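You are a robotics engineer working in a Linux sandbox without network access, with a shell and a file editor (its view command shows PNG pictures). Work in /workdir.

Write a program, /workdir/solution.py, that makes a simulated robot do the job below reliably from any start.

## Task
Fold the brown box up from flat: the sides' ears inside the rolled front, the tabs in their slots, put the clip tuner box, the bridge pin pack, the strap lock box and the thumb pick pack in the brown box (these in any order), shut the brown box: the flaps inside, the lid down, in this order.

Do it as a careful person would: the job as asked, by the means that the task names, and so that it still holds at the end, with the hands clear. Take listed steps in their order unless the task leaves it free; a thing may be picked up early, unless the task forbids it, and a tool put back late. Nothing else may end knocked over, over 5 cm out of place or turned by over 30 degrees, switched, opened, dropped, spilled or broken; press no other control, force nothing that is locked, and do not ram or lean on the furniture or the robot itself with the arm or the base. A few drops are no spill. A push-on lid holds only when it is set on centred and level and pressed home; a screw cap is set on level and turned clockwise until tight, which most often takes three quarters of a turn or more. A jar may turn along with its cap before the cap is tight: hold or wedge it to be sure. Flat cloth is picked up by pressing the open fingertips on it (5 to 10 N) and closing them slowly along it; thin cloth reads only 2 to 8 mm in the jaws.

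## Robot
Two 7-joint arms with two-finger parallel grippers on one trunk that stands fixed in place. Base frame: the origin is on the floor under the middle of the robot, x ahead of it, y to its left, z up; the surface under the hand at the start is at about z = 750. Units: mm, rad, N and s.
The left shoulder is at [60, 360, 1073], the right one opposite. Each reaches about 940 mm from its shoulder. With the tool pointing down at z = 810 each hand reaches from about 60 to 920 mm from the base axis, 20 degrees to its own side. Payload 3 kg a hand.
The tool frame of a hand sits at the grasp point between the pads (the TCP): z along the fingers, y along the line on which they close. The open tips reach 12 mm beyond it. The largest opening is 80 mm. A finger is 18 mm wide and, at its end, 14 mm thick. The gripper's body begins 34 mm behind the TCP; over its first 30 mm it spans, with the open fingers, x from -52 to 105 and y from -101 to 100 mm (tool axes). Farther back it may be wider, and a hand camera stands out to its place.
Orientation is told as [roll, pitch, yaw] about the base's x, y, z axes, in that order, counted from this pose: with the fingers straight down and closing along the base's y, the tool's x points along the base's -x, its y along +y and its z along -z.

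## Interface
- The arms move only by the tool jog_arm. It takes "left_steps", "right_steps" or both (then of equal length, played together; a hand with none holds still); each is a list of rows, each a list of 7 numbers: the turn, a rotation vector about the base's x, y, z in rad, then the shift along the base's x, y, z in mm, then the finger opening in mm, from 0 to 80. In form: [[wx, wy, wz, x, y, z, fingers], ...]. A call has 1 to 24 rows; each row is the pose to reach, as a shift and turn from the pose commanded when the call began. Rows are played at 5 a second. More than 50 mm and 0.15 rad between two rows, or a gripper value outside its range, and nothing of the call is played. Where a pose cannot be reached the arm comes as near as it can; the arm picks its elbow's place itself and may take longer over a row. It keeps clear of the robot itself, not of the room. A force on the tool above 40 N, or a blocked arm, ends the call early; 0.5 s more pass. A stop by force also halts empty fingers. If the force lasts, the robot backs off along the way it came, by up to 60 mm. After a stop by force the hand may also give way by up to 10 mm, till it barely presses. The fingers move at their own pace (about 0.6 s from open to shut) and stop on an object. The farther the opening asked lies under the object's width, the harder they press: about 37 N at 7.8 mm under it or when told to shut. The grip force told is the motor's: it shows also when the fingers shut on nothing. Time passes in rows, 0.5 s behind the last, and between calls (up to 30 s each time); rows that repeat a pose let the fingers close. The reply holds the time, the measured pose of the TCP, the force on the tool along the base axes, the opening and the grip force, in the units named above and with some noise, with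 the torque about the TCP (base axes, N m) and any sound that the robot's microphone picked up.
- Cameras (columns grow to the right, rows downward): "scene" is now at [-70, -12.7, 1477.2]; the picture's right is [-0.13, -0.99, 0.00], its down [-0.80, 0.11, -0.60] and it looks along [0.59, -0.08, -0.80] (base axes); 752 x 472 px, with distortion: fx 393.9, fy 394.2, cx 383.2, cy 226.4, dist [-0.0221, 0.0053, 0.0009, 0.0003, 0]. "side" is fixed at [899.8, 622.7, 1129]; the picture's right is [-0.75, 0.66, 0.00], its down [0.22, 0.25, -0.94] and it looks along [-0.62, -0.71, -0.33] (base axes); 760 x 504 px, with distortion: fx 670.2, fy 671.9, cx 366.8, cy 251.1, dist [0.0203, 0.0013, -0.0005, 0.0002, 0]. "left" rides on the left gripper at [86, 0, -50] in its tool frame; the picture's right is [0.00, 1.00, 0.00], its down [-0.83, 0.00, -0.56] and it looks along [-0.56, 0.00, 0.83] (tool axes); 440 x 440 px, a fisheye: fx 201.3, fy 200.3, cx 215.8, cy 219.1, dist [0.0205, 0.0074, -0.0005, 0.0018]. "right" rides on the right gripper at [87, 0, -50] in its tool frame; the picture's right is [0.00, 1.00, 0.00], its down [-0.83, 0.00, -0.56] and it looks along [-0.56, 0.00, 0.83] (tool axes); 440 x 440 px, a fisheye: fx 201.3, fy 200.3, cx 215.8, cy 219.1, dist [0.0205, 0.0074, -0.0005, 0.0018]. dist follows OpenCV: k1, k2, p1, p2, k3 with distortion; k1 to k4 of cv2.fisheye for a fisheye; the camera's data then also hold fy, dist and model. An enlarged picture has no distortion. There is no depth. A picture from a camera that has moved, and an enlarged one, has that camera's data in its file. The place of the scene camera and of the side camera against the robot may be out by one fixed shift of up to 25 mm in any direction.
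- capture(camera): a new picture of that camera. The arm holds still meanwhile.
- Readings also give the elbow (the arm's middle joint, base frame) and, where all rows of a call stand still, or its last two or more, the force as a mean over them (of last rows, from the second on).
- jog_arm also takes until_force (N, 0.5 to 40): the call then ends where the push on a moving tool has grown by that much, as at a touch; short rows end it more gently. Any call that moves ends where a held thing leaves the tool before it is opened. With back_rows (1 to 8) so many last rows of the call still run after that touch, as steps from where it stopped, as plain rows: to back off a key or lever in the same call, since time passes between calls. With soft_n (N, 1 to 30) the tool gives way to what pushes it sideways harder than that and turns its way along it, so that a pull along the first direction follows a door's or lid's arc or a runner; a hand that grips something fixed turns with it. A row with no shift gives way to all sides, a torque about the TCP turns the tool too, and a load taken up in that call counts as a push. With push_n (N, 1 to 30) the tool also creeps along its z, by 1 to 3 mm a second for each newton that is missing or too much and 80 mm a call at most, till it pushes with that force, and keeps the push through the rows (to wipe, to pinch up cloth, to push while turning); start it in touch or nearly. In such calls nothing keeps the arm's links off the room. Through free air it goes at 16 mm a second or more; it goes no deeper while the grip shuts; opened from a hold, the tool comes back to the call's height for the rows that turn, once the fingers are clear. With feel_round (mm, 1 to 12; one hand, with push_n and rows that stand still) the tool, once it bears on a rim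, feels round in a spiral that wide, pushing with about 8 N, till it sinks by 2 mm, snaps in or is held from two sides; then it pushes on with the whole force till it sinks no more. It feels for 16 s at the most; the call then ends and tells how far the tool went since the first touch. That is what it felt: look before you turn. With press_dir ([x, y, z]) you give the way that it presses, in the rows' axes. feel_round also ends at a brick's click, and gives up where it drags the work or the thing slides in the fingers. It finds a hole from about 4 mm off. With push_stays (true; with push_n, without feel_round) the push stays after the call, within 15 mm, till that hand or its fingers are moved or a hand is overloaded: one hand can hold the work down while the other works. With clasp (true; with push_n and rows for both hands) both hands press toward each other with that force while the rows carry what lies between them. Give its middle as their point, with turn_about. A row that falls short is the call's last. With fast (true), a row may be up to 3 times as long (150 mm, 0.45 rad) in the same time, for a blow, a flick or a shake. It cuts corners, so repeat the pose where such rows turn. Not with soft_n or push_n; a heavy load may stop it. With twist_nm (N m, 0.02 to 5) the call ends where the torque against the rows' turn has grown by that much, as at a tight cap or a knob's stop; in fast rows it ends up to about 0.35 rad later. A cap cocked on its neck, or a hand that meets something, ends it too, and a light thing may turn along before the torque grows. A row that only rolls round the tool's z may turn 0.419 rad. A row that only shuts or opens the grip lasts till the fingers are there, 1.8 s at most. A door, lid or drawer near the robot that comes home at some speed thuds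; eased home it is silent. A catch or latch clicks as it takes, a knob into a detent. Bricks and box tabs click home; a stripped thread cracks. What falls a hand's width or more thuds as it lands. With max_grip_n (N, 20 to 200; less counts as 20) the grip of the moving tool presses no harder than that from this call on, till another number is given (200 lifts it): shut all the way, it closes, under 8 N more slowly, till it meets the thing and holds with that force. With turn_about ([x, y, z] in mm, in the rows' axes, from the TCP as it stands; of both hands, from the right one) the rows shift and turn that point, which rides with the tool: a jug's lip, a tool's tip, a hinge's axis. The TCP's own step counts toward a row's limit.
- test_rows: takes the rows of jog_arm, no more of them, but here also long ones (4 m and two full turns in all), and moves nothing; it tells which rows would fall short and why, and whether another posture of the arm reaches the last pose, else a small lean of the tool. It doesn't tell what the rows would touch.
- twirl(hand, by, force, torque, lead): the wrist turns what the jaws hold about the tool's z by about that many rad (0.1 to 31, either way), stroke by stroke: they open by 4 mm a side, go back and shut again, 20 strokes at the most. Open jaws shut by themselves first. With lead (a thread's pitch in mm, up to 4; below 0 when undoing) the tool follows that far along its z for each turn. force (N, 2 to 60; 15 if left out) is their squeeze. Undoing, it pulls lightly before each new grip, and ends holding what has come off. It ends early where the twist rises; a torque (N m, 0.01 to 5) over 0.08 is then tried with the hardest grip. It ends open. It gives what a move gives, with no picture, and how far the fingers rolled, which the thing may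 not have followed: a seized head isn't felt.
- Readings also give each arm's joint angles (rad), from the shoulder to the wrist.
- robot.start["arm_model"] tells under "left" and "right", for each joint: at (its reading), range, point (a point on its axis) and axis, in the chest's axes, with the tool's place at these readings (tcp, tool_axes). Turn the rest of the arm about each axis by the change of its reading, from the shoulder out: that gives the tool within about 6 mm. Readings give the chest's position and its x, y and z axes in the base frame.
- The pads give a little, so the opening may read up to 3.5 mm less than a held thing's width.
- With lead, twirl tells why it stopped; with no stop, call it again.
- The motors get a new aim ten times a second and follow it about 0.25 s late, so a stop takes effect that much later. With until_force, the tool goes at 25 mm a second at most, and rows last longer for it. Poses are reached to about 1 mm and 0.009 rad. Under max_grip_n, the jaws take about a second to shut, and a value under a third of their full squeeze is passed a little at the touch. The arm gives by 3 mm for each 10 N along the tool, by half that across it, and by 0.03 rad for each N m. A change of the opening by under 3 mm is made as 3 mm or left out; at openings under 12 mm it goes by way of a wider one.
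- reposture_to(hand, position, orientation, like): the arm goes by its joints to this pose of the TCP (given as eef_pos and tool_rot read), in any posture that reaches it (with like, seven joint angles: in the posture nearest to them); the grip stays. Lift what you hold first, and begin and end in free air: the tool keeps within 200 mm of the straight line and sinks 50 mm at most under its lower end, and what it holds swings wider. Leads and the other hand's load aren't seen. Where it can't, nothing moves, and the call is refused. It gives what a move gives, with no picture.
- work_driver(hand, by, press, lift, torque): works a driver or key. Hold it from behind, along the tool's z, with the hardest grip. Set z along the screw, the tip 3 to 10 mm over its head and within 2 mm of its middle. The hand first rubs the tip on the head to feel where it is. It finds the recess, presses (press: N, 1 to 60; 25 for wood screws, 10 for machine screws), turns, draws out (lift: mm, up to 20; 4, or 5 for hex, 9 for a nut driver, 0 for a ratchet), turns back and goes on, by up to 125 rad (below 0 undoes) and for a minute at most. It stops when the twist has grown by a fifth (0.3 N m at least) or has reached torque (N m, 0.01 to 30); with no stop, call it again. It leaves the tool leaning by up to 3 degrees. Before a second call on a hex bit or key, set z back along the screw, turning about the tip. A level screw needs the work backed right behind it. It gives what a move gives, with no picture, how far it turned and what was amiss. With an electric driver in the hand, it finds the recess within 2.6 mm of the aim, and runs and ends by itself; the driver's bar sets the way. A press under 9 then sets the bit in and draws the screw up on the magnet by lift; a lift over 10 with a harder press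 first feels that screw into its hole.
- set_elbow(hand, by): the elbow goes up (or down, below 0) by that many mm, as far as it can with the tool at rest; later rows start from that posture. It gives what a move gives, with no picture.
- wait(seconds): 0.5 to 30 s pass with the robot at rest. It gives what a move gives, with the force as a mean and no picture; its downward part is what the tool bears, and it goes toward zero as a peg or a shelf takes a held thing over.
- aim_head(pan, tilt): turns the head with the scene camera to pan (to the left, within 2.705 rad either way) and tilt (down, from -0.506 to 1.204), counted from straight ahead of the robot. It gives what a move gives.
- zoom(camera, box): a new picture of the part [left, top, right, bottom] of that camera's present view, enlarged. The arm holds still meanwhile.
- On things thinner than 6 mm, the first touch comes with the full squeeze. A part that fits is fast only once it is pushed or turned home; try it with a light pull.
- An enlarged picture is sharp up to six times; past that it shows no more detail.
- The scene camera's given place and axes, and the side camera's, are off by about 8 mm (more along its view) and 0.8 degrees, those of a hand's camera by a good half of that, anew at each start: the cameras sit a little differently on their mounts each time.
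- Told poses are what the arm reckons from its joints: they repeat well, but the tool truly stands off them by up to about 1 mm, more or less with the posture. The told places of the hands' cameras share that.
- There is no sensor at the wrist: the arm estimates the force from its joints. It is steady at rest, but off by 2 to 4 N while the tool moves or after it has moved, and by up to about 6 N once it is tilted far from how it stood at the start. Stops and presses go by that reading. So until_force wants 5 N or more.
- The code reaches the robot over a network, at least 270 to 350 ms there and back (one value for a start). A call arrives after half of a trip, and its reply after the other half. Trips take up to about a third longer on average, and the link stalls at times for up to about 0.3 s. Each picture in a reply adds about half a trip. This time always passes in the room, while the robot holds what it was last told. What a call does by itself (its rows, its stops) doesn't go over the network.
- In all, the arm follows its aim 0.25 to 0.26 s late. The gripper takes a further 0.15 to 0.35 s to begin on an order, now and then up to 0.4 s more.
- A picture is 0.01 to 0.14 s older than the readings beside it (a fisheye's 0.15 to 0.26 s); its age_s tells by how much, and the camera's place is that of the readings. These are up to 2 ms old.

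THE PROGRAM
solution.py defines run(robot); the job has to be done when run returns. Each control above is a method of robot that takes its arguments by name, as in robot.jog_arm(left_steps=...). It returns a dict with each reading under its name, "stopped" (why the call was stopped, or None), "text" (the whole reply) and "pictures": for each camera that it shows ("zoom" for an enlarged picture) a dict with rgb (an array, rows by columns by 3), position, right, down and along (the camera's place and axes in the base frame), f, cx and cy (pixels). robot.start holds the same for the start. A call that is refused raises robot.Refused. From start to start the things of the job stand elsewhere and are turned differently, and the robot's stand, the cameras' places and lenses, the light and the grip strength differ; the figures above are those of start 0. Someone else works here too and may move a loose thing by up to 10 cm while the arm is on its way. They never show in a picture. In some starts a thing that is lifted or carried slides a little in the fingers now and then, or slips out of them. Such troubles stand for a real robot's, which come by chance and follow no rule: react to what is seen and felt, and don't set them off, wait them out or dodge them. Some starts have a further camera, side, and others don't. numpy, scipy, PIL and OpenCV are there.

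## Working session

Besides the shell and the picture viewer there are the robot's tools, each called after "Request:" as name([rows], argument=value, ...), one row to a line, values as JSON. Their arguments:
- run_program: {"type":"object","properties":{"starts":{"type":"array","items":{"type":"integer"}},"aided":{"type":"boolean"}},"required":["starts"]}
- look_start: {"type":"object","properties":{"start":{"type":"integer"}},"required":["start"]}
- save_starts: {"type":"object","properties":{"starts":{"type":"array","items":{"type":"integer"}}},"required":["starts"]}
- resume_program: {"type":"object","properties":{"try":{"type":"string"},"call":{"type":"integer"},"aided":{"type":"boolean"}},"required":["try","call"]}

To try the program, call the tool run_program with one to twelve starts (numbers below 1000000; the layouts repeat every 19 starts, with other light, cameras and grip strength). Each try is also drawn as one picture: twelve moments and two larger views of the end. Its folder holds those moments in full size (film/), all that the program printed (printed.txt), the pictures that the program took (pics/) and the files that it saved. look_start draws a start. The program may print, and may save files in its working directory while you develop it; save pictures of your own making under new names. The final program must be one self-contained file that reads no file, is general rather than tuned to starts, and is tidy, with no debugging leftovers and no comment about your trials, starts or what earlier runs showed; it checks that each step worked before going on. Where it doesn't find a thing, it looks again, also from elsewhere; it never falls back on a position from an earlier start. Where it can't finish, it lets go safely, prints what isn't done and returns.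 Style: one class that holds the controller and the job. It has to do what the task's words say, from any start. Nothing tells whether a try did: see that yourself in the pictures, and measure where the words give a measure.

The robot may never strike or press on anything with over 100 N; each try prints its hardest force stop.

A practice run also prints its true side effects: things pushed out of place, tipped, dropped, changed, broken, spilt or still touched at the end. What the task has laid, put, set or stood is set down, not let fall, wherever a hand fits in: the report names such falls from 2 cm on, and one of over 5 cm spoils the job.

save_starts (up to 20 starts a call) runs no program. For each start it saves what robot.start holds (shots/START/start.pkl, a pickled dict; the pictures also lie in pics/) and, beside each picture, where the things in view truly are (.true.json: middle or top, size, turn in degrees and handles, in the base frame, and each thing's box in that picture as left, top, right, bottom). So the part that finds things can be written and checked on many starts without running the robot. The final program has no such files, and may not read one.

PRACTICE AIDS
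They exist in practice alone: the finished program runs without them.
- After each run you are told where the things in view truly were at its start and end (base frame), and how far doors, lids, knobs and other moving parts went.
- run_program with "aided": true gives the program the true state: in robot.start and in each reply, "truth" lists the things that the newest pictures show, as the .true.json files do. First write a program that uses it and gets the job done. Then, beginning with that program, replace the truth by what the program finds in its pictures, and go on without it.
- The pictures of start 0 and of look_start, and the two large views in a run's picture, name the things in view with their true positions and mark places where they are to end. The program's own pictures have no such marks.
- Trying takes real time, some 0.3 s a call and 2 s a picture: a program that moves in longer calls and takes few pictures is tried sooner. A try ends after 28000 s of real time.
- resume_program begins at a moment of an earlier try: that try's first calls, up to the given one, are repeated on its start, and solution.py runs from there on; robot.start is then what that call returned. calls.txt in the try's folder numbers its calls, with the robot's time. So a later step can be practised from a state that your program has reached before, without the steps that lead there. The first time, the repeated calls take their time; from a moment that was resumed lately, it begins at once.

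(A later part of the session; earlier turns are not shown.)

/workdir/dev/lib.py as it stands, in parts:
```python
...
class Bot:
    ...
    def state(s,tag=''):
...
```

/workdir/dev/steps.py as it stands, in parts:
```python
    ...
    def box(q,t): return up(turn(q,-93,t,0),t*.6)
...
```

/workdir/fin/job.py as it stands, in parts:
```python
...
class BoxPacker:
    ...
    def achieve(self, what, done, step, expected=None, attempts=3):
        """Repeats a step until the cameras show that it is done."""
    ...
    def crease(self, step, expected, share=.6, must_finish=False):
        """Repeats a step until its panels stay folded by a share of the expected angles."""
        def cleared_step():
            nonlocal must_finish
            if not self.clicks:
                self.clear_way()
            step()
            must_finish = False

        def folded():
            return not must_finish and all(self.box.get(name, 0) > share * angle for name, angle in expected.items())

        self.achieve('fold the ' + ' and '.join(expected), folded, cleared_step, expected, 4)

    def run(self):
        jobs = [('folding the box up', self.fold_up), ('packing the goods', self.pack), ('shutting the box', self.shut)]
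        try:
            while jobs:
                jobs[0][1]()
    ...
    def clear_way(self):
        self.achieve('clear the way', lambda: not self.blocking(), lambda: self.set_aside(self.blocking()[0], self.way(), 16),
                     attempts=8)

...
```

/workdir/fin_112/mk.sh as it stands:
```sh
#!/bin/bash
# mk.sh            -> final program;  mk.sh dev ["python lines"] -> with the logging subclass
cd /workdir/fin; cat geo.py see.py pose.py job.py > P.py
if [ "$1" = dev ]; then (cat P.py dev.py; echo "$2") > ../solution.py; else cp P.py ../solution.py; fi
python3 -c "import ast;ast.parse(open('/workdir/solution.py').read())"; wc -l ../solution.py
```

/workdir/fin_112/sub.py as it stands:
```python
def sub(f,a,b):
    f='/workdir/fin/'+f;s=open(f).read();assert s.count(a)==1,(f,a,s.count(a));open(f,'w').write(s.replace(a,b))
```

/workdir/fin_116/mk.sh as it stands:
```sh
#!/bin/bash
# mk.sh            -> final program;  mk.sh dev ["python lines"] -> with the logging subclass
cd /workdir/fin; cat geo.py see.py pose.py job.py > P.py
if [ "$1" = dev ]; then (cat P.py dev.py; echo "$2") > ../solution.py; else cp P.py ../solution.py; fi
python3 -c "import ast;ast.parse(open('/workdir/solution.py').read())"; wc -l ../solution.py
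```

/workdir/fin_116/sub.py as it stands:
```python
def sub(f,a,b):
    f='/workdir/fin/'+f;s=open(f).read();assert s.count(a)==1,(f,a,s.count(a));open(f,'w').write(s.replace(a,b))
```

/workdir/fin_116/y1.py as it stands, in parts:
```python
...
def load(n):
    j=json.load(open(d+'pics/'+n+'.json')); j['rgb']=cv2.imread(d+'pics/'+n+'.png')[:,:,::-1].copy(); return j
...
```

```bash
cd /workdir/fin; python3 - <<'EOF'
import pickle, json, numpy as np
from PIL import Image
f='/workdir/runs/rebuilt/state.pkl'; H=pickle.load(open(f,'rb')); D='/workdir/runs/117_start252/pics/'
sc={}
for c in ('scene','side'):
    j=json.load(open(D+f'000_{c}.json')); p={k:(np.array(v) if isinstance(v,list) else v) for k,v in j.items()}
    p['rgb']=np.zeros(np.array(Image.open(D+f'000_{c}.png')).shape[:2]+(0,)); sc[c]=p
for v in H.values(): v['scams']=sc
pickle.dump(H,open(f,'wb'))
EOF
cat ../runs/118_start252/log.txt | head -8
```

```text
resumed loosely ['fold the near wing and far wing 91,91']
  look 333.2 at(172,-46,1.7) moved(-6,-4,-1.3) err(2.2,0.1,-0.6) ns=84 nfe=0/-35 q0.82 F2,1 
Traceback (most recent call last):
  File "solution.py", line 1791, in run
    try: job.run()
         ~~~~~~~^^
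  File "solution.py", line 1000, in run
    jobs[0][1]()
```

Request:
resume_program(try="117_start252", call=147, aided=true)

```text
start 252: the program ran to its end; ended at 391 s after 36 calls; force stops 0; side effects: none; picture: runs/119_start252/film.png
truly, at the start (base frame, mm): brown box middle [330.0, 4.0, 751.0], turned -17.0 degrees; clip tuner box middle [317.0, -297.0, 759.0], turned -78.0 degrees; brown box inside top [330.0, 6.0, 753.0], turned -17.0 degrees; bridge pin pack middle [290.0, 462.0, 758.0], turned -162.0 degrees; strap lock box middle [409.0, -273.0, 759.0], turned -159.0 degrees; thumb pick pack middle [458.0, 434.0, 758.0], turned -90.0 degrees; microfibre cloth middle [637.0, -202.0, 753.0], its own corners [[502.0, -90.0, 753.0], [523.0, -328.0, 754.0], [764.0, -309.0, 753.0], [743.0, -71.0, 753.0]], 100% lying open; cross screwdriver middle [545.0, 320.0, 765.0], turned -97.0 degrees; largest hex key middle [626.0, 331.0, 765.0], turned to -0.0 degrees (shut 0.0, open 180.0); second hex key middle [632.0, 336.0, 765.0], turned to -0.0 degrees (shut 0.0, open 180.0); third hex key middle [637.0, 342.0, 765.0], turned to -0.0 degrees (shut 0.0, open 180.0); brown box right lid wing middle [476.0, 202.0, 751.0], turned to 0.0 degrees (shut 90.0, open 0.0); folding hex key set middle [635.0, 330.0, 761.0], turned -78.0 degrees; smallest hex key middle [641.0, 348.0, 765.0], turned to -0.0 degrees (shut 0.0, open 180.0); marker pen middle [535.0, 40.0, 759.0], turned -99.0 degrees; felt polishing block middle [630.0, 170.0, 763.0], turned -18.0 degrees
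truly, at the end (base frame, mm): brown box middle [385.0, -46.0, 751.0], turned 2.0 degrees; clip tuner box middle [543.0, -245.0, 764.0], turned -77.0 degrees; brown box inside top [385.0, -44.0, 753.0], turned 2.0 degrees; bridge pin pack middle [290.0, 462.0, 758.0], turned -162.0 degrees; strap lock box middle [412.0, -295.0, 759.0], turned 180.0 degrees; thumb pick pack middle [458.0, 434.0, 758.0], turned -90.0 degrees; brown box right front ear middle [474.0, -157.0, 775.0], turned to -29.1 degrees (shut 90.0, open 0.0); brown box inner wall middle [390.0, -219.0, 752.0], turned to -0.0 degrees (shut 90.0, open 0.0); brown box wall top middle [389.0, -191.0, 752.0], turned to 0.0 degrees (shut 90.0, open 0.0); brown box lid flap middle [376.0, 289.0, 757.0], turned to 0.4 degrees (shut 90.0, open 0.0); brown box front wall middle [388.0, -163.0, 752.0], turned to 0.0 degrees (shut 90.0, open 0.0); cross screwdriver middle [545.0, 320.0, 765.0], turned -97.0 degrees; brown box left front ear middle [302.0, -160.0, 777.0], turned to -37.8 degrees (shut 90.0, open 0.0); brown box right lid wing middle [443.0, 187.0, 775.0], turned to 91.1 degrees (shut 90.0, open 0.0); brown box lid middle [379.0, 182.0, 755.0], turned to -1.3 degrees (shut 90.0, open 0.0); brown box right side middle [457.0, -44.0, 777.0], turned to 84.1 degrees (shut 90.0, open 0.0)
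truly, parts that move: largest hex key turns from 0 (shut) to 180 (open) degrees: -0 at the start, -0 to -0 on the way, -0 at the end; second hex key turns from 0 (shut) to 180 (open) degrees: -0 at the start, -0 to -0 on the way, -0 at the end; third hex key turns from 0 (shut) to 180 (open) degrees: -0 at the start, -0 to -0 on the way, -0 at the end; brown box right lid wing turns from 90 (shut) to 0 (open) degrees: 0 at the start, 0 to 91.1 on the way, 91.1 at the end; smallest hex key turns from 0 (shut) to 180 (open) degrees: -0 at the start, -0 to -0 on the way, -0 at the end; brown box inner wall turns from 90 (shut) to 0 (open) degrees: -0 at the start, -0 to -0 on the way, -0 at the end; brown box right front ear turns from 90 (shut) to 0 (open) degrees: 0.1 at the start, -61 to 0.1 on the way, -29.1 at the end; brown box lid flap turns from 90 (shut) to 0 (open) degrees: 0.4 at the start, 0.4 to 0.4 on the way, 0.4 at the end
```

```bash
cd /workdir; cat runs/119_start252/log.txt | cut -c1-330
```

```text
resumed loosely ['fold the near wing and far wing 91,91']
  look 333.2 at(171,-45,1.7) moved(-6,-3,-1.4) err(2.0,0.5,-0.6) ns=84 nfe=0/-35 q0.82 F2,1 
  shot 1 pin_down fr=0 to=0 ba=2 fs=46 ffe=0 fbe=1 ns=85 nfe=-35 nbe=-35 [-1. -1.  1.] 1.0
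     l[24 37 17] w80.1 F[-4  5 23] q[-0.5  1.3  1.2  2.1 -1.2  1.1 -1.7] r[-96  -8  46] w40.0 F[ 0  2 -1] q[-0.4 -1.3  1.9  2.7  1.7  0.8  0. ]
  shot 2 fold fr=0 to=0 ba=2 fs=46 ffe=0 fbe=1 ns=160 nfe=-71 nbe=-75 [-1. -1.  1.] 1.0
     l[25 36 17] w80.1 F[ 1  1 21] q[-0.5  1.3  1.2  2.1 -1.2  1.1 -1.7] r[-32  -7  29] w40.0 F[-8  0 17] q[-0.5 -1.7  1.9  2.6  2.   1.1  0. ]
  shot 3 fold fr=0 to=0 ba=2 fs=46 ffe=0 fbe=1 ns=160 nfe=-71 nbe=-75 [-1. -1.  1.] 1.0
  shot 4 fold fr=0 to=0 ba=2 fs=46 ffe=0 fbe=1 ns=92 nfe=-38 nbe=-40 [-1. -1.  1.] 1.0
     l[25 36 17] w80.1 F[ 1  1 22] q[-0.5  1.3  1.2  2.1 -1.2  1.1 -1.7] r[-102   -8   43] w40.0 F[ 0  1 -1] q[-0.3 -1.4  1.9  2.7  1.8  1.   0.1]
  shot 5 fold fr=0 to=0 ba=2 fs=46 ffe=0 fbe=1 ns=92 nfe=-38 nbe=-40 [-1. -1.  1.] 1.0
     l[25 36 84] w80.1 F[1 0 0] q[-0.5  1.2  1.3  2.1 -1.1  1.2 -1.7] r[-103   -8   84] w40.0 F[-2  0 -1] q[-0.3 -1.4  1.8  2.7  1.7  1.   0.1]
  look 361.8 at(172,-46,1.7) moved(1,-0,0.0) err(2.0,0.0,-0.6) ns=91 nfe=-28/-38 q0.81 F24,19 q2=-1.72 l+0.2/23N
MARK 364.6 fold the near side 83
  shot 6 pin_down fr=0 to=0 ba=2 fs=46 fbe=1 ns=92 nfe=-38 nbe=-40 [-2. -0.  1.] 1.0
     l[116  37  37] w40.0 F[0 1 0] q[-0.4  1.3  1.2  1.9 -1.2  1.2 -1.8] r[-16  -8  17] w79.8 F[-5  0 20] q[-0.7 -1.4  2.   2.5  1.8  0.8 -0.2]
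  shot 7 fold fr=0 to=0 ba=2 fs=156 ffe=-61 fbe=-57 ns=92 nfe=-38 nbe=-40 [-2. -0.  1.] 1.0
     l[34 38 32] w40.0 F[7 1 9] q[-0.5  1.3  1.2  2.1 -1.1  1.2 -1.7] r[-16  -8  17] w79.8 F[-5  0 20] q[-0.7 -1.4  2.   2.5  1.8  0.8 -0.2]
  shot 8 fold fr=0 to=0 ba=2 fs=156 ffe=-61 fbe=-57 ns=92 nfe=-38 nbe=-40 [-2. -0.  1.] 1.0
  shot 9 fold fr=0 to=0 ba=2 fs=84 ffe=-29 fbe=-28 ns=92 nfe=-38 nbe=-40 [-2. -0.  1.] 1.0
     l[103  37  46] w40.0 F[-1  0 -1] q[-0.4  1.3  1.3  1.9 -1.1  1.2 -1.8] r[-16  -8  17] w79.8 F[-5  0 21] q[-0.7 -1.4  2.   2.5  1.8  0.8 -0.2]
  shot 10 fold fr=0 to=0 ba=2 fs=84 ffe=-29 fbe=-28 ns=92 nfe=-38 nbe=-40 [-2. -0.  1.] 1.0
     l[106  38  84] w40.0 F[1 2 0] q[-0.5  1.3  1.3  1.9 -1.1  1.3 -1.8] r[-15  -8  83] w80.1 F[0 2 1] q[-0.7 -1.3  1.8  2.6  1.6  0.9 -0.1]
  look 387.3 at(172,-46,1.7) moved(-0,-0,-0.0) err(1.6,-0.4,-0.6) fs=85/84 nfe=-28/-38 q0.80 F11,21  r-0.0/20N
MARK 390.2 fold the far side 83
  shot 11 end fr=0 to=0 in=-0 li=-1 fl=0 fs=84 fw=91 ffe=-29 nfe=-38 [-2.  0.  1.] 1.0
END 390.2 9
```

```bash
cd /workdir; for s in 247 251; do echo == $s; sed -n 10,42p runs/117_start$s/calls.txt | tr '\n' ';'; echo; ls runs/117_start$s/film | tr '\n' ' '; ls runs/117_start$s/pics | grep png | head -16 | tr '\n' ' '; echo; done; sed -n 700,910p fin/job.py
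```

```text
== 247
10 20.0 s capture;11 41.3 s jog_arm;12 41.6 s capture;13 44.0 s jog_arm;14 46.1 s jog_arm;15 47.9 s jog_arm;16 49.3 s jog_arm;17 51.8 s jog_arm;18 56.7 s jog_arm;19 58.9 s jog_arm;20 60.8 s jog_arm;21 62.4 s jog_arm;22 63.5 s reposture_to;23 64.7 s reposture_to;24 65.0 s capture;25 65.6 s capture;26 74.9 s jog_arm;27 75.2 s capture;28 77.6 s jog_arm;29 79.6 s jog_arm;30 81.6 s jog_arm;31 83.0 s jog_arm;32 84.8 s jog_arm;33 89.7 s jog_arm;34 91.7 s jog_arm;35 93.7 s jog_arm;36 95.5 s jog_arm;37 96.6 s reposture_to;38 97.7 s reposture_to;39 98.0 s capture;40 98.6 s capture;41 103.2 s jog_arm;42 105.8 s jog_arm;
00_0s.png 01_41s.png 02_75s.png 03_116s.png 04_148s.png 05_186s.png 06_237s.png 07_297s.png 08_370s.png 09_519s.png 10_647s.png 11_787s.png 000_left.png 000_right.png 000_scene.png 000_side.png 001_scene.png 003_left.png 004_right.png 011_left.png 012_right.png 015_left.png 030_left.png 031_right.png 034_left.png 049_left.png 050_right.png 063_left.png 
== 251
10 21.3 s capture;11 40.6 s jog_arm;12 41.0 s capture;13 43.5 s jog_arm;14 45.6 s jog_arm;15 47.6 s jog_arm;16 49.1 s jog_arm;17 51.0 s jog_arm;18 55.9 s jog_arm;19 57.8 s jog_arm;20 60.2 s jog_arm;21 62.1 s jog_arm;22 62.5 s capture;23 63.1 s capture;24 72.4 s jog_arm;25 72.8 s capture;26 75.2 s jog_arm;27 77.3 s jog_arm;28 79.2 s jog_arm;29 80.6 s jog_arm;30 82.6 s jog_arm;31 87.5 s jog_arm;32 89.5 s jog_arm;33 91.4 s jog_arm;34 93.3 s jog_arm;35 94.3 s reposture_to;36 94.7 s capture;37 95.4 s capture;38 100.3 s jog_arm;39 103.2 s jog_arm;40 106.0 s jog_arm;41 107.9 s jog_arm;42 109.7 s jog_arm;
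00_0s.png 01_20s.png 02_72s.png 03_100s.png 04_128s.png 05_186s.png 06_234s.png 07_332s.png 08_411s.png 09_513s.png 10_706s.png 11_779s.png 000_left.png 000_right.png 000_scene.png 000_side.png 001_scene.png 003_left.png 004_right.png 012_left.png 013_right.png 016_left.png 029_left.png 030_right.png 034_left.png 048_left.png 049_right.png 061_left.png 
        yaw = outward_yaw(hand, good) if lean else 45 if hand == RIGHT else -45
        grips = [grip for grip in grips_on(name, good, yaw, lean) if abs(grip['yaw'] - yaw) < 55 or reach_to(hand, good) < 780]
        return min(grips, key=partial(self.awkwardness, name))

    def hover(self, hand, frame, pose):
        """Takes a hand from home to a pose of a frame, with the right one out of its way."""
        aside = in_base(self.box, roomy(RIGHT, self.box, shifted(home(RIGHT, self.box), y=-90)))
        self.travel({RIGHT: [in_frame(frame, aside)], hand: [pose]}, frame)

    def drag(self, name):
        """Draws one of the goods toward or away from the robot, where there is more room, with the fingertips on its top."""
        def room(place):
            return (np.hypot(*to_frame(place, obstacles)[:, :2].T).min() + 200 * self.free(good_outline(name, place))
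                    - max(0, reach_to(hand, place) - 800, NEAREST[hand] + 20 - reach_to(hand, place)))

        def fingers(place, up):
            return tips(*place_in(frame, place)[:2], NEAR, -needed_lean(hand, good), 0, GOODS[name][0][2] + up)

        good, obstacles = self.goods[name], np.vstack([self.obstacles(name), box_borders(self.box)[0]])
        hand = self.hand_for(good)
        frame = {**good, 'yaw': outward_yaw(hand, good)}
        goal = max(({**frame_at(frame, x, y), 'yaw': good['yaw']} for x in (-45, 45) for y in (0, -12, 12)), key=room)
        self.hover(hand, frame, fingers(good, 50))
        self.goods[name] = goal
        self.move({hand: [fingers(good, 10), fingers(good, 2)]}, 10, frame)
        self.move({hand: [fingers(good, 0)] * 6 + [fingers(goal, 0)]}, 5, frame, push_n=10)
        self.sync([hand])
        self.move({hand: [fingers(goal, 30)]}, 15, frame)

    def pick(self, name, grip):
        """Looks at one of the goods from close by and takes it up; gives the hand and the grip as it was taken."""
        if 'bumps' in self.goods[name] and self.awkwardness(name, grip) > 1:
            self.drag(name)
            raise RuntimeError(f'the fingers had no room round the {name}')
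        hand = self.hand_for(self.goods.pop(name))
        self.hover(hand, grip, over_good(grip, 61, 80))
        if not self.spot(name, [self.view(hand)], grip, 130):
            raise RuntimeError(f'the {name} does not lie where it was seen')
        seen = grips_on(name, self.goods[name], grip['yaw'], grip['lean'])[0]
        if distance(grip, seen) > 25 or seen['across'] != grip['across']:
            raise RuntimeError(f'the {name} has moved')
        self.move({hand: [over_good(seen, z, seen['across'] + 14) for z in (61, 61, 50, 26, 26)]}, frame=seen)
        if not self.lower(hand, seen, 0, seen['across'] + 14, 4):
            self.goods[name]['bumps'] = [to_base(seen, (0, side * (seen['across'] / 2 + 15), 0)) for side in (1, -1)]
            raise RuntimeError('a finger came down on something')
        del self.goods[name]
        self.move({hand: [over_good(seen, 0, 0)] * 3}, frame=seen)
        if abs(self.width(hand) - seen['across'] + 1) > 5:
            raise RuntimeError(f'the {name} is not between the fingers')
        self.move({hand: [over_good(seen, CARRY_Z[hand], 0)]}, frame=seen)
        return hand, seen

    def lower(self, hand, grip, z, opening, slack):
        """Goes down over a grip frame until a touch; tells whether the hand came within slack of height z."""
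        for _ in range(2):
            self.move({hand: [over_good(grip, z, opening)]}, 5, grip, until_force=8)
            above = self.measured(hand)[0][2] - BENCH_Z - over_good(grip, z, 0)[0][2]
            if above < min(slack, 9):
                break
        return above < slack

    def carry(self, name, grip, target, floor=0):
        """Sets one of the goods down at a frame, or back where it was if something is in the way."""
        hand, origin = self.pick(name, grip)
        for grip, z in (({**origin, **target}, floor), (origin, 0)):
            above = in_frame(self.box, in_base(grip, over_good(grip, CARRY_Z[hand], 0)))
            self.travel({hand: [roomy(hand, self.box, self.aim(hand), 410)] * (hand == LEFT) + [above]})
            down = self.width(hand) > 20 and self.lower(hand, grip, z - 3, 0, 25 if z else 12)
            if self.width(hand) < 20:
                raise RuntimeError(f'the {name} slipped out')
            if down:
                break
            self.bumps.append(to_base(grip, (0, 0, 0)))
            self.move({hand: [over_good(grip, CARRY_Z[hand], 0)]}, frame=grip)
        else:
            raise RuntimeError(f'the {name} cannot be set down')
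        self.release(hand, grip['across'] + 6)
        self.goods[name] = frame_at(grip, 0, 0, 90 * (grip['across'] > grip['along']))
        return hand

    def put_in(self, name):
        """Sets one of the goods into its place in the box, by way of a better spot if it lies awkwardly."""
        if name not in self.goods:
            self.find(name)
        grip = self.grip_for(name)
        if self.awkwardness(name, grip) % 2:
            self.set_aside(name, np.vstack([box_borders({**self.box, **frame})[0] for frame in with_room(self.box)]), 54)
            return
        hand = self.carry(name, grip, frame_at(self.box, *GOODS[name][3]), 2 * HALF)
        self.travel({hand: [(vec(60, 0, 150), tool(), 80)]})
        view = self.view(hand)
        for inside in [other for other in GOODS if self.packed(other)]:
            del self.goods[inside]
            self.spot(inside, [view], self.box, 80)

    def blocking(self):
        """The goods that lie where the blank or the fingers have to go, those with finger room first."""
        for name in GOODS:
            self.spot(name, self.views)
        way = self.way()
        return sorted((name for name, good in self.goods.items() if meets(way, good, *vec(*GOODS[name][0][:2]) + 10)),
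                      key=lambda name: self.awkwardness(name, self.grip_for(name)))

    def clear_way(self):
        self.achieve('clear the way', lambda: not self.blocking(), lambda: self.set_aside(self.blocking()[0], self.way(), 16),
                     attempts=8)

    def set_aside(self, name, way, margin):
        """Carries one of the goods to a bare patch off a way, near by and within easy reach if it can."""
        good, obstacles = self.goods[name], self.obstacles(name)
        hand = self.hand_for(good)
        grips = {lean: self.grip_for(name, lean) for lean in range(-24, 29, 4)}
        spots = [frame_at(self.edge, x, y) for x in range(40, 400, 10) for y in range(-600, 750, 10)]
        spots = [spot for spot in spots if self.hand_for(spot) == hand and 240 < reach_to(hand, spot) < 835]
        for spot in sorted(spots, key=lambda spot: distance(good, spot) + 15 * max(
                0, NEAREST[hand] + 20 - reach_to(hand, spot), reach_to(hand, spot) - 745) + 200 * (place_in(self.edge, spot)[0] > 275)):
            grip = grips[needed_lean(hand, spot)]
            along, across = grip['along'], grip['across']
            for spot['yaw'] in [outward_yaw(hand, spot)] if grip['lean'] else spot['yaw'] + vec(0, 90 if hand == RIGHT else -90):
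                if cramps(obstacles, {**grip, **spot}, along + margin) or meets(way, spot, along + 22, across + 22):
                    continue
                patch = grid(spot, arc(-along / 2 - 9, along / 2 + 9, 4), arc(-across / 2 - 28, across / 2 + 28, 4))
                needed = (np.abs(to_frame(spot, patch)[..., 1]) < across / 2 + 11) | (to_frame(self.edge, patch)[..., 0] > 290)
                hidden = np.all(np.abs(to_frame(grip, patch)[..., :2]) < (along / 2 + 12, across / 2 + 12), -1)
                if np.all(hidden | ~needed) or self.free(patch[needed & ~hidden], 'cloth') > .96:
                    self.carry(name, grip, spot)
                    return
        raise RuntimeError('there is no free room on the bench')

    def free(self, points, *also):
        """The share of points of the bench at which the better view shows nothing but wood, board or the like."""
        return max(sum(sample(view[ground], project(view, points)) for ground in ('wood', 'card', *also)).clip(0, 1).mean()
                   for view in self.views)

    # ------------------------------------------------------------ the lid

    def lid_angle(self):
        return self.box.get('back', 0) + self.box.get('lid', 0)

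    def raise_lid(self):
        """Pushes the back ears in, then swings the lid up by its flap, kept taut so that the back wall rises with it."""
        def held(lid, opening=0, back=0):
            return on_flap(flap_grip(opening, back + 4), 72 - .34 * lid, lid, min(3, lid / 15))

        self.grip(RIGHT, shifted(SIDE_GRIP, y=55), 30, {LEFT: [tips(0, 118, BACK, 10, 30, 70)]})
        self.move({LEFT: [tips(0, y, BACK, 10, 30, z) for y, z in ((118, 25), (91, 25), (91, 25), (108, 70))]}, 15)
        self.travel({LEFT: [held(0, 30, 50)]})
        self.move({LEFT: [held(0, 30)], RIGHT: [shifted(SIDE_GRIP, y=55, z=-2)]}, 20)
        self.move({LEFT: [held(0)] * 2})
        self.move({LEFT: [held(lid) for lid in [*arc(6, 92, 9)] + [92] * 8 + [*arc(83, 38, 9)]]
                   + [held(38, 24, back) for back in (0, 0, 60)]})
        self.release(RIGHT, 30)

    def close_lid(self):
        """Swings the lid over with the left hand and presses it down while the right tucks the flap in."""
        top = self.swing_creased_lid() if self.lid_angle() > 66 else self.swing_lid()
        self.move({LEFT: [top(148, 30), top(162, 25)]}, 10)
        for z in (60, 63):
            with suppress(RuntimeError):
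                self.move({RIGHT: [fingertip(FRONT, y, z + up, 20) for y, up in ((-120, 3), (-90, 1), (-79, 0))]}, 12)
                break
        self.move({LEFT: [top(166, 24), top(171, 24)]}, 5)
        self.move({RIGHT: [fingertip(FRONT, -100, 64, 20), fingertip(FRONT, -140, 110, 20)]}, 25)
        self.push_lid_home(top)

    def swing_lid(self):
        """Swings the lid past upright by its far end and catches it by its back; gives the left hand's poses on it."""
        def behind(angle, bite=2):
            return against(on_lid(angle, 0), BACK, angle, FLAP_Y - LID_Y, 25, 0, np.interp(angle, (60, 110), (18, 35)), bite)

        first, free = min(self.lid_angle() - 4, 110), opened(SIDE_GRIP, 30)
        self.grip(RIGHT, SIDE_GRIP, 30, {LEFT: [shifted(behind(first, -25), z=70)]})
        self.move({LEFT: [behind(first, -25)] + [behind(angle) for angle in arc(first, 120, 9)]})
        self.travel({LEFT: [opened(on_top(118, 30, 125), 0)]})
        self.move({LEFT: [on_top(118, 30, 125)] * 2})
        self.move({LEFT: [on_top(120, 33, 100), on_top(124, 33, 78), on_top(130, 33)]}, 20)
        self.move({RIGHT: [free, free, shifted(free, y=-22, z=38), shifted(free, y=-60, z=48),
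                           fingertip(FRONT, -170, 72, 17)]}, 35)
        self.move({LEFT: [on_top(139, 32)]}, 10)
        return on_top

    def swing_creased_lid(self):
        """Pushes the back wall upright by itself, so that the wings of a lid that has been shut before clear the ears."""
        top = partial(on_top, astride=False)
        self.square_up(np.clip(440 - self.work['x'], 0, 40))
        self.release(RIGHT, 30)
        self.travel({LEFT: [fingertip(BACK, 290, 56, 43)], RIGHT: [fingertip(FRONT, -120, 80, 30)]})
        self.move({LEFT: [fingertip(BACK, 150, 50, 43)], RIGHT: [fingertip(FRONT, y, 30, 30) for y in (-110, -93)]}, 25)
        self.move({LEFT: [fingertip(BACK, y, z, 43) for y, z in ((110, 50), (95, 54), (86, 61), (70, 73))] + [top(144, 32)]}, 8)
        self.move({RIGHT: [fingertip(FRONT, -130, 35, 30), fingertip(FRONT, -170, 72, 17)]}, 35)
        return top

    def push_lid_home(self, top):
        self.move({LEFT: [top(175, 14), top(180, 6), top(181.5, 4), top(181.5, 4)]}, 4)
        self.move({LEFT: [shifted(top(180, 4), z=z) for z in (5, 80)]}, 25)

    def press_lid(self):
        self.travel({LEFT: [shifted(on_top(170, 14), z=70)]})
        self.push_lid_home(on_top)

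    def lid_is_down(self):
        """Looks across the box, where a lid that gapes stands out against the bench."""
        self.travel({LEFT: [(vec(-110, 40, 170), tool(), 80)]})
        self.look(SHUT)
        self.go_home()
        return self.lid_angle() > 160 and not lid_gapes(self.views[0], self.box)


def run(robot):
    BoxPacker(robot).run()
```

View /workdir/runs/117_start247/film.png

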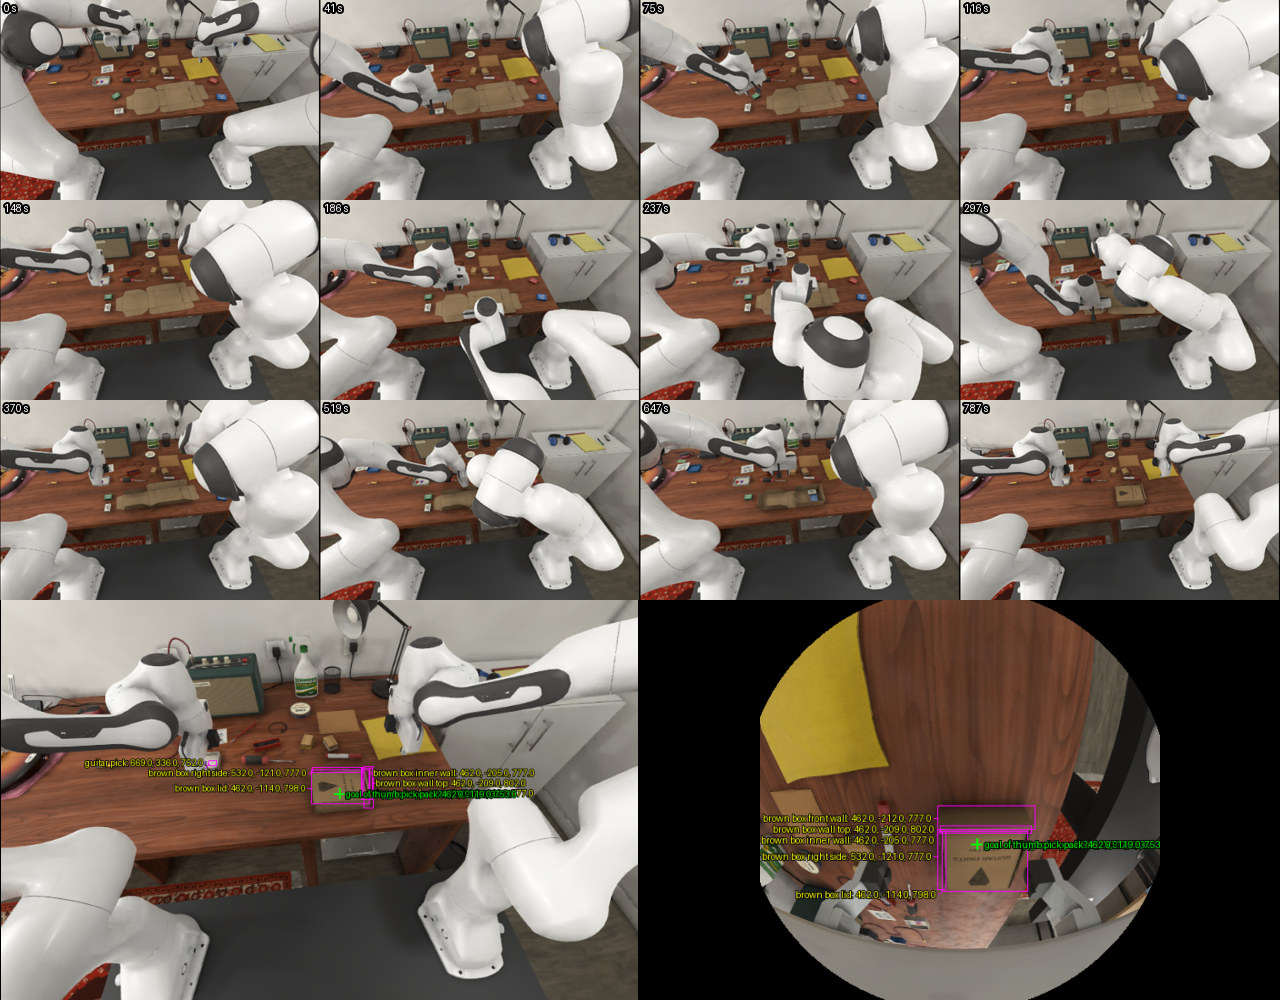

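```bash
cd /workdir; for s in 247 251; do echo == $s; sed -n 40,82p runs/117_start$s/calls.txt | tr '\n' ';' | sed 's/ s jog_arm//g'; echo; done; cd fin; cat > z2.py <<'EOF'
from sub import sub
sub('job.py', '''        """Repeats a step until its panels stay folded by a share of the expected angles."""
        def cleared_step():
            nonlocal must_finish
            if not self.clicks:
                self.clear_way()
            step()
            must_finish = False

        def folded():
            return not must_finish and all(self.box.get(name, 0) > share * angle for name, angle in expected.items())

        self.achieve(''', '''        """Repeats a step until its panels stay folded by a share of the expected angles.

        With must_finish, the step also has to have run to its end, or to have been tried three times.
        """
        def cleared_step():
            nonlocal owed
            if not self.clicks:
                self.clear_way()
            owed -= 1
            step()
            owed = 0

        def folded():
            return owed <= 0 and all(self.box.get(name, 0) > share * angle for name, angle in expected.items())

        owed = 3 * must_finish
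        self.achieve(''')
EOF
python3 z2.py; ./mk.sh; diff /workdir/solution_116.py.bak /workdir/solution.py; grep -h -B1 -A3 "push_sideways\|skim:" ../runs/11[0-5]_*/log.txt 2>/dev/null | grep -A1 "40 N\|limit" | cut -c1-300 | head -20
```

```text
== 247
40 98.6 s capture;41 103.2;42 105.8;43 108.5;44 109.9;45 112.7;46 114.3;47 116.4;48 117.5 s reposture_to;49 118.7 s reposture_to;50 119.0 s capture;51 119.6 s capture;52 123.9 s reposture_to;53 125.1 s reposture_to;54 127.0;55 129.6;56 132.2;57 134.1;58 135.9;59 137.5;60 139.7;61 140.7 s reposture_to;62 141.9 s reposture_to;63 142.2 s capture;64 142.8 s capture;65 146.8 s reposture_to;66 147.9 s reposture_to;67 150.0;68 152.6;69 155.2;70 156.6;71 157.6;72 160.8;73 162.3;74 163.9;75 166.1;76 167.5 s reposture_to;77 168.7 s reposture_to;78 169.0 s capture;79 169.5 s capture;80 175.1;81 176.5;82 178.7;
== 251
40 106.0;41 107.9;42 109.7;43 111.5;44 113.7;45 114.7 s reposture_to;46 115.0 s capture;47 115.7 s capture;48 120.8;49 123.4;50 126.0;51 127.5;52 129.8;53 131.8;54 133.4;55 134.6 s reposture_to;56 135.0 s capture;57 135.7 s capture;58 140.6;59 143.2;60 146.0;61 147.4;62 148.5;63 151.7;64 153.2;65 154.9;66 156.5;67 156.8 s capture;68 157.5 s capture;69 164.0;70 165.6;71 167.8;72 170.9;73 172.5;74 174.8;75 177.5;76 177.8 s capture;77 178.5 s capture;78 185.7;79 187.2;80 190.1;81 192.5;82 194.4;
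1622 ../solution.py
983c983,986
<         """Repeats a step until its panels stay folded by a share of the expected angles."""
---
>         """Repeats a step until its panels stay folded by a share of the expected angles.
> 
>         With must_finish, the step also has to have run to its end, or to have been tried three times.
>         """
985c988
<             nonlocal must_finish
---
>             nonlocal owed
987a991
>             owed -= 1
989c993
<             must_finish = False
---
>             owed = 0
992c996
<             return not must_finish and all(self.box.get(name, 0) > share * angle for name, angle in expected.items())
---
>             return owed <= 0 and all(self.box.get(name, 0) > share * angle for name, angle in expected.items())
993a998
>         owed = 3 * must_finish
1240c1245
<                        + [hook(top)] * hold}, 28)
---
>                        + [hook(top)] * hold}, 28, slack=35)
  ! 209.0 skim:1117 stopped in row 8 (right hand): the force on the tool passed its limit at 40 N (the reading
     l[ 40 390 192] w80.1 F[-1  1  1] q[-1.5  0.8  1.8  2.6 -0.9  1.  -0.6] r[  -1 -217   12] w59.8 F[1 0 1] q[-2.  -0.5  2.3  2.7  1.4  0.4 -2.6]
  TROUBLE stopped in row 8 (right hand): the force on the tool passed its limit at 40 N (t
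     l[ 40 390 192] w80.1 F[-1  1  1] q[-1.5  0.8  1.8  2.6 -0.9  1.  -0.6] r[  -1 -217   12] w59.8 F[1 0 1] q[-2.  -0.5  2.3  2.7  1.4  0.4 -2.6]
--
  ! 39.2 skim:1119 stopped in row 7 (right hand): the force on the tool passed its limit at 40 N (the reading
     l[ 79 385 192] w79.9 F[ 2 -1  1] q[-1.3  0.9  1.6  2.4 -1.   1.1 -0.6] r[   0 -218   12] w59.8 F[-1 -1  1] q[-2.1 -0.7  2.3  2.4  1.2  0.6 -2.6]
  TROUBLE stopped in row 7 (right hand): the force on the tool passed its limit at 40 N (t
     l[ 79 385 192] w79.9 F[ 2 -1  1] q[-1.3  0.9  1.6  2.4 -1.   1.1 -0.6] r[   0 -218   12] w59.8 F[-1 -1  1] q[-2.1 -0.7  2.3  2.4  1.2  0.6 -2.6]
```

Request:
run_program(starts=[266,267,268,269,270,271,272,276,283,290,273,274], aided=false)

```text
start 266: the program ran to its end; ended at 794 s after 368 calls; force stops 0; side effects: none; picture: runs/120_start266/film.png
truly, at the start (base frame, mm): brown box middle [470.0, -182.0, 751.0], turned 3.0 degrees; clip tuner box middle [413.0, -466.0, 759.0], turned -106.0 degrees; brown box inside top [470.0, -181.0, 753.0], turned 3.0 degrees; bridge pin pack middle [383.0, 216.0, 758.0], turned -86.0 degrees; strap lock box middle [568.0, -462.0, 759.0], turned 48.0 degrees; thumb pick pack middle [511.0, 246.0, 758.0], turned -52.0 degrees; brown box left lid wing middle [373.0, 44.0, 751.0], turned to 0.0 degrees (shut 90.0, open 0.0); brown box lid middle [457.0, 46.0, 751.0], turned to 0.0 degrees (shut 90.0, open 0.0); brown box inner wall middle [480.0, -355.0, 751.0], turned to 0.0 degrees (shut 90.0, open 0.0); brown box wall top middle [479.0, -327.0, 751.0], turned to -0.0 degrees (shut 90.0, open 0.0); brown box left back ear middle [369.0, -72.0, 751.0], turned to 0.0 degrees (shut 90.0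, open 0.0); brown box back wall middle [463.0, -66.0, 751.0], turned to -0.0 degrees (shut 90.0, open 0.0); brown box lid flap middle [450.0, 152.0, 751.0], turned to 0.0 degrees (shut 90.0, open 0.0); brown box right lid wing middle [540.0, 54.0, 751.0], turned to 0.0 degrees (shut 90.0, open 0.0); brown box front wall middle [477.0, -299.0, 751.0], turned to -0.0 degrees (shut 90.0, open 0.0); brown box left front ear middle [383.0, -305.0, 751.0], turned to -0.0 degrees (shut 90.0, open 0.0)
truly, at the end (base frame, mm): brown box middle [460.0, -129.0, 751.0], turned 0.0 degrees; clip tuner box middle [439.0, -163.0, 762.0], turned 180.0 degrees; brown box inside top [460.0, -128.0, 753.0], turned 0.0 degrees; bridge pin pack middle [497.0, -160.0, 761.0], turned -89.0 degrees; strap lock box middle [485.0, -91.0, 762.0], turned -1.0 degrees; thumb pick pack middle [425.0, -94.0, 761.0], turned -93.0 degrees; brown box wall top middle [460.0, -218.0, 802.0], turned to 88.2 degrees (shut 90.0, open 0.0); brown box right front ear middle [500.0, -218.0, 777.0], turned to 89.6 degrees (shut 90.0, open 0.0); brown box front wall middle [460.0, -221.0, 777.0], turned to 89.4 degrees (shut 90.0, open 0.0); brown box inner wall middle [460.0, -214.0, 777.0], turned to 91.0 degrees (shut 90.0, open 0.0); brown box lid flap middle [460.0, -210.0, 776.0], turned to 85.8 degrees (shut 90.0, open 0.0); brown box left front ear middle [420.0, -218.0, 777.0], turned to 89.6 degrees (shut 90.0, open 0.0); brown box lid middle [460.0, -122.0, 799.0], turned to 93.9 degrees (shut 90.0, open 0.0); brown box right side middle [529.0, -129.0, 777.0], turned to 89.6 degrees (shut 90.0, open 0.0); brown box right lid wing middle [525.0, -125.0, 779.0], turned to 90.0 degrees (shut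 90.0, open 0.0); cross screwdriver middle [645.0, 120.0, 765.0], turned -97.0 degrees
truly, parts that move: brown box left lid wing turns from 90 (shut) to 0 (open) degrees: 0 at the start, 0 to 172 on the way, 93.9 at the end; brown box lid turns from 90 (shut) to 0 (open) degrees: 0 at the start, -2.8 to 93.9 on the way, 93.9 at the end; brown box inner wall turns from 90 (shut) to 0 (open) degrees: 0 at the start, 0 to 103.5 on the way, 91 at the end; brown box wall top turns from 90 (shut) to 0 (open) degrees: -0 at the start, -0 to 98 on the way, 88.2 at the end; brown box left back ear turns from 90 (shut) to 0 (open) degrees: 0 at the start, -72.9 to 172 on the way, 89.6 at the end; brown box back wall turns from 90 (shut) to 0 (open) degrees: -0 at the start, -0 to 90.5 on the way, 87.6 at the end; brown box lid flap turns from 90 (shut) to 0 (open) degrees: 0 at the start, 0 to 114 on the way, 85.8 at the end; brown box right lid wing turns from 90 (shut) to 0 (open) degrees: 0 at the start, -0.1 to 169.8 on the way, 90 at the end
Trouble while trying to pack the thumb pick pack: the thumb pick pack is not between the fingers

start 267: the program ran to its end; ended at 679 s after 311 calls; force stops 0; side effects: none; picture: runs/120_start267/film.png
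truly, at the start (base frame, mm): brown box middle [479.0, -80.0, 751.0], turned -3.0 degrees; clip tuner box middle [502.0, -350.0, 759.0], turned -58.0 degrees; brown box inside top [479.0, -78.0, 753.0], turned -3.0 degrees; bridge pin pack middle [468.0, 353.0, 758.0], turned -96.0 degrees; strap lock box middle [630.0, -351.0, 759.0], turned -79.0 degrees; thumb pick pack middle [622.0, 331.0, 758.0], turned -98.0 degrees; cross screwdriver middle [695.0, 220.0, 765.0], turned -97.0 degrees; brown box right front ear middle [567.0, -202.0, 751.0], turned to -0.0 degrees (shut 90.0, open 0.0); largest hex key middle [777.0, 230.0, 765.0], turned to -0.0 degrees (shut 0.0, open 180.0); second hex key middle [783.0, 236.0, 765.0], turned to -0.0 degrees (shut 0.0, open 180.0); third hex key middle [787.0, 241.0, 765.0], turned to -0.0 degrees (shut 0.0, open 180.0); smallest hex key middle [791.0, 247.0, 765.0], turned to -0.0 degrees (shut 0.0, open 180.0); brown box right lid wing middle [575.0, 147.0, 751.0], turned to 0.0 degrees (shut 90.0, open 0.0); folding hex key set middle [785.0, 230.0, 761.0], turned -78.0 degrees; brown box lid flap middle [496.0, 255.0, 751.0], turned to 0.0 degrees (shut 90.0, open 0.0); brown box wall top middle [472.0, -225.0, 751.0], turned to -0.0 degrees (shut 90.0, open 0.0)
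truly, at the end (base frame, mm): brown box middle [463.0, -88.0, 751.0], turned 0.0 degrees; clip tuner box middle [441.0, -120.0, 762.0], turned 180.0 degrees; brown box inside top [463.0, -87.0, 753.0], turned 0.0 degrees; bridge pin pack middle [498.0, -115.0, 761.0], turned -90.0 degrees; strap lock box middle [485.0, -46.0, 762.0], turned 180.0 degrees; thumb pick pack middle [432.0, -51.0, 761.0], turned -91.0 degrees; brown box wall top middle [463.0, -177.0, 802.0], turned to 87.9 degrees (shut 90.0, open 0.0); brown box right front ear middle [503.0, -177.0, 777.0], turned to 89.6 degrees (shut 90.0, open 0.0); brown box front wall middle [463.0, -180.0, 777.0], turned to 89.4 degrees (shut 90.0, open 0.0); brown box inner wall middle [463.0, -173.0, 777.0], turned to 91.3 degrees (shut 90.0, open 0.0); brown box lid flap middle [463.0, -168.0, 775.0], turned to 85.5 degrees (shut 90.0, open 0.0); brown box left front ear middle [423.0, -177.0, 777.0], turned to 89.6 degrees (shut 90.0, open 0.0); brown box lid middle [463.0, -81.0, 799.0], turned to 94.3 degrees (shut 90.0, open 0.0); brown box right side middle [532.0, -88.0, 777.0], turned to 89.8 degrees (shut 90.0, open 0.0); brown box right lid wing middle [527.0, -84.0, 779.0], turned to 90.2 degrees (shut 90.0, open 0.0); brown box left lid wing middle [400.0, -84.0, 779.0], turned to 93.4 degrees (shut 90.0, open 0.0)
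truly, parts that move: brown box right front ear turns from 90 (shut) to 0 (open) degrees: -0 at the start, -58.5 to 90.1 on the way, 89.6 at the end; largest hex key turns from 0 (shut) to 180 (open) degrees: -0 at the start, -0 to -0 on the way, -0 at the end; second hex key turns from 0 (shut) to 180 (open) degrees: -0 at the start, -0 to -0 on the way, -0 at the end; third hex key turns from 0 (shut) to 180 (open) degrees: -0 at the start, -0 to -0 on the way, -0 at the end; smallest hex key turns from 0 (shut) to 180 (open) degrees: -0 at the start, -0 to -0 on the way, -0 at the end; brown box right lid wing turns from 90 (shut) to 0 (open) degrees: 0 at the start, -0.1 to 169.7 on the way, 90.2 at the end; brown box lid flap turns from 90 (shut) to 0 (open) degrees: 0 at the start, 0 to 107.7 on the way, 85.5 at the end; brown box wall top turns from 90 (shut) to 0 (open) degrees: -0 at the start, -0 to 98.2 on the way, 87.9 at the end
Trouble while trying to fold the front: stopped in row 6 (left hand): the held thing left the tool; the commanded pose is now the measured one

start 268: the program ran to its end; ended at 820 s after 380 calls; force stops 0; side effects: none; picture: runs/120_start268/film.png
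truly, at the start (base frame, mm): brown box middle [486.0, -74.0, 751.0], turned -16.0 degrees; clip tuner box middle [390.0, -339.0, 759.0], turned -106.0 degrees; brown box inside top [486.0, -72.0, 753.0], turned -16.0 degrees; bridge pin pack middle [518.0, 341.0, 758.0], turned -59.0 degrees; strap lock box middle [580.0, -267.0, 759.0], turned -88.0 degrees; thumb pick pack middle [374.0, 267.0, 758.0], turned -127.0 degrees; cross screwdriver middle [645.0, 270.0, 765.0], turned -97.0 degrees; brown box lid flap middle [580.0, 248.0, 751.0], turned to 0.0 degrees (shut 90.0, open 0.0); largest hex key middle [727.0, 280.0, 765.0], turned to -0.0 degrees (shut 0.0, open 180.0); brown box right lid wing middle [632.0, 125.0, 751.0], turned to 0.0 degrees (shut 90.0, open 0.0); second hex key middle [733.0, 286.0, 765.0], turned to -0.0 degrees (shut 0.0, open 180.0); brown box lid middle [550.0, 145.0, 751.0], turned to -0.0 degrees (shut 90.0, open 0.0); third hex key middle [737.0, 291.0, 765.0], turned to -0.0 degrees (shut 0.0, open 180.0); folding hex key set middle [735.0, 280.0, 761.0], turned -78.0 degrees; smallest hex key middle [741.0, 297.0, 765.0], turned to -0.0 degrees (shut 0.0, open 180.0); felt polishing block middle [730.0, 120.0, 763.0], turned -18.0 degrees
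truly, at the end (base frame, mm): brown box middle [461.0, -127.0, 751.0], turned 0.0 degrees; clip tuner box middle [434.0, -161.0, 762.0], turned 180.0 degrees; brown box inside top [461.0, -125.0, 753.0], turned 0.0 degrees; bridge pin pack middle [500.0, -154.0, 761.0], turned -89.0 degrees; strap lock box middle [484.0, -86.0, 762.0], turned -180.0 degrees; thumb pick pack middle [428.0, -90.0, 761.0], turned -89.0 degrees; brown box wall top middle [462.0, -216.0, 802.0], turned to 87.1 degrees (shut 90.0, open 0.0); brown box right front ear middle [502.0, -215.0, 777.0], turned to 89.6 degrees (shut 90.0, open 0.0); brown box front wall middle [462.0, -219.0, 777.0], turned to 89.4 degrees (shut 90.0, open 0.0); brown box inner wall middle [462.0, -212.0, 777.0], turned to 92.1 degrees (shut 90.0, open 0.0); brown box lid flap middle [462.0, -207.0, 775.0], turned to 86.4 degrees (shut 90.0, open 0.0); brown box left front ear middle [422.0, -216.0, 777.0], turned to 89.6 degrees (shut 90.0, open 0.0); cross screwdriver middle [645.0, 270.0, 765.0], turned -97.0 degrees; brown box lid middle [461.0, -121.0, 799.0], turned to 93.5 degrees (shut 90.0, open 0.0); brown box right side middle [531.0, -126.0, 777.0], turned to 89.5 degrees (shut 90.0, open 0.0); brown box right lid wing middle [526.0, -123.0, 779.0], turned to 90.0 degrees (shut 90.0, open 0.0)
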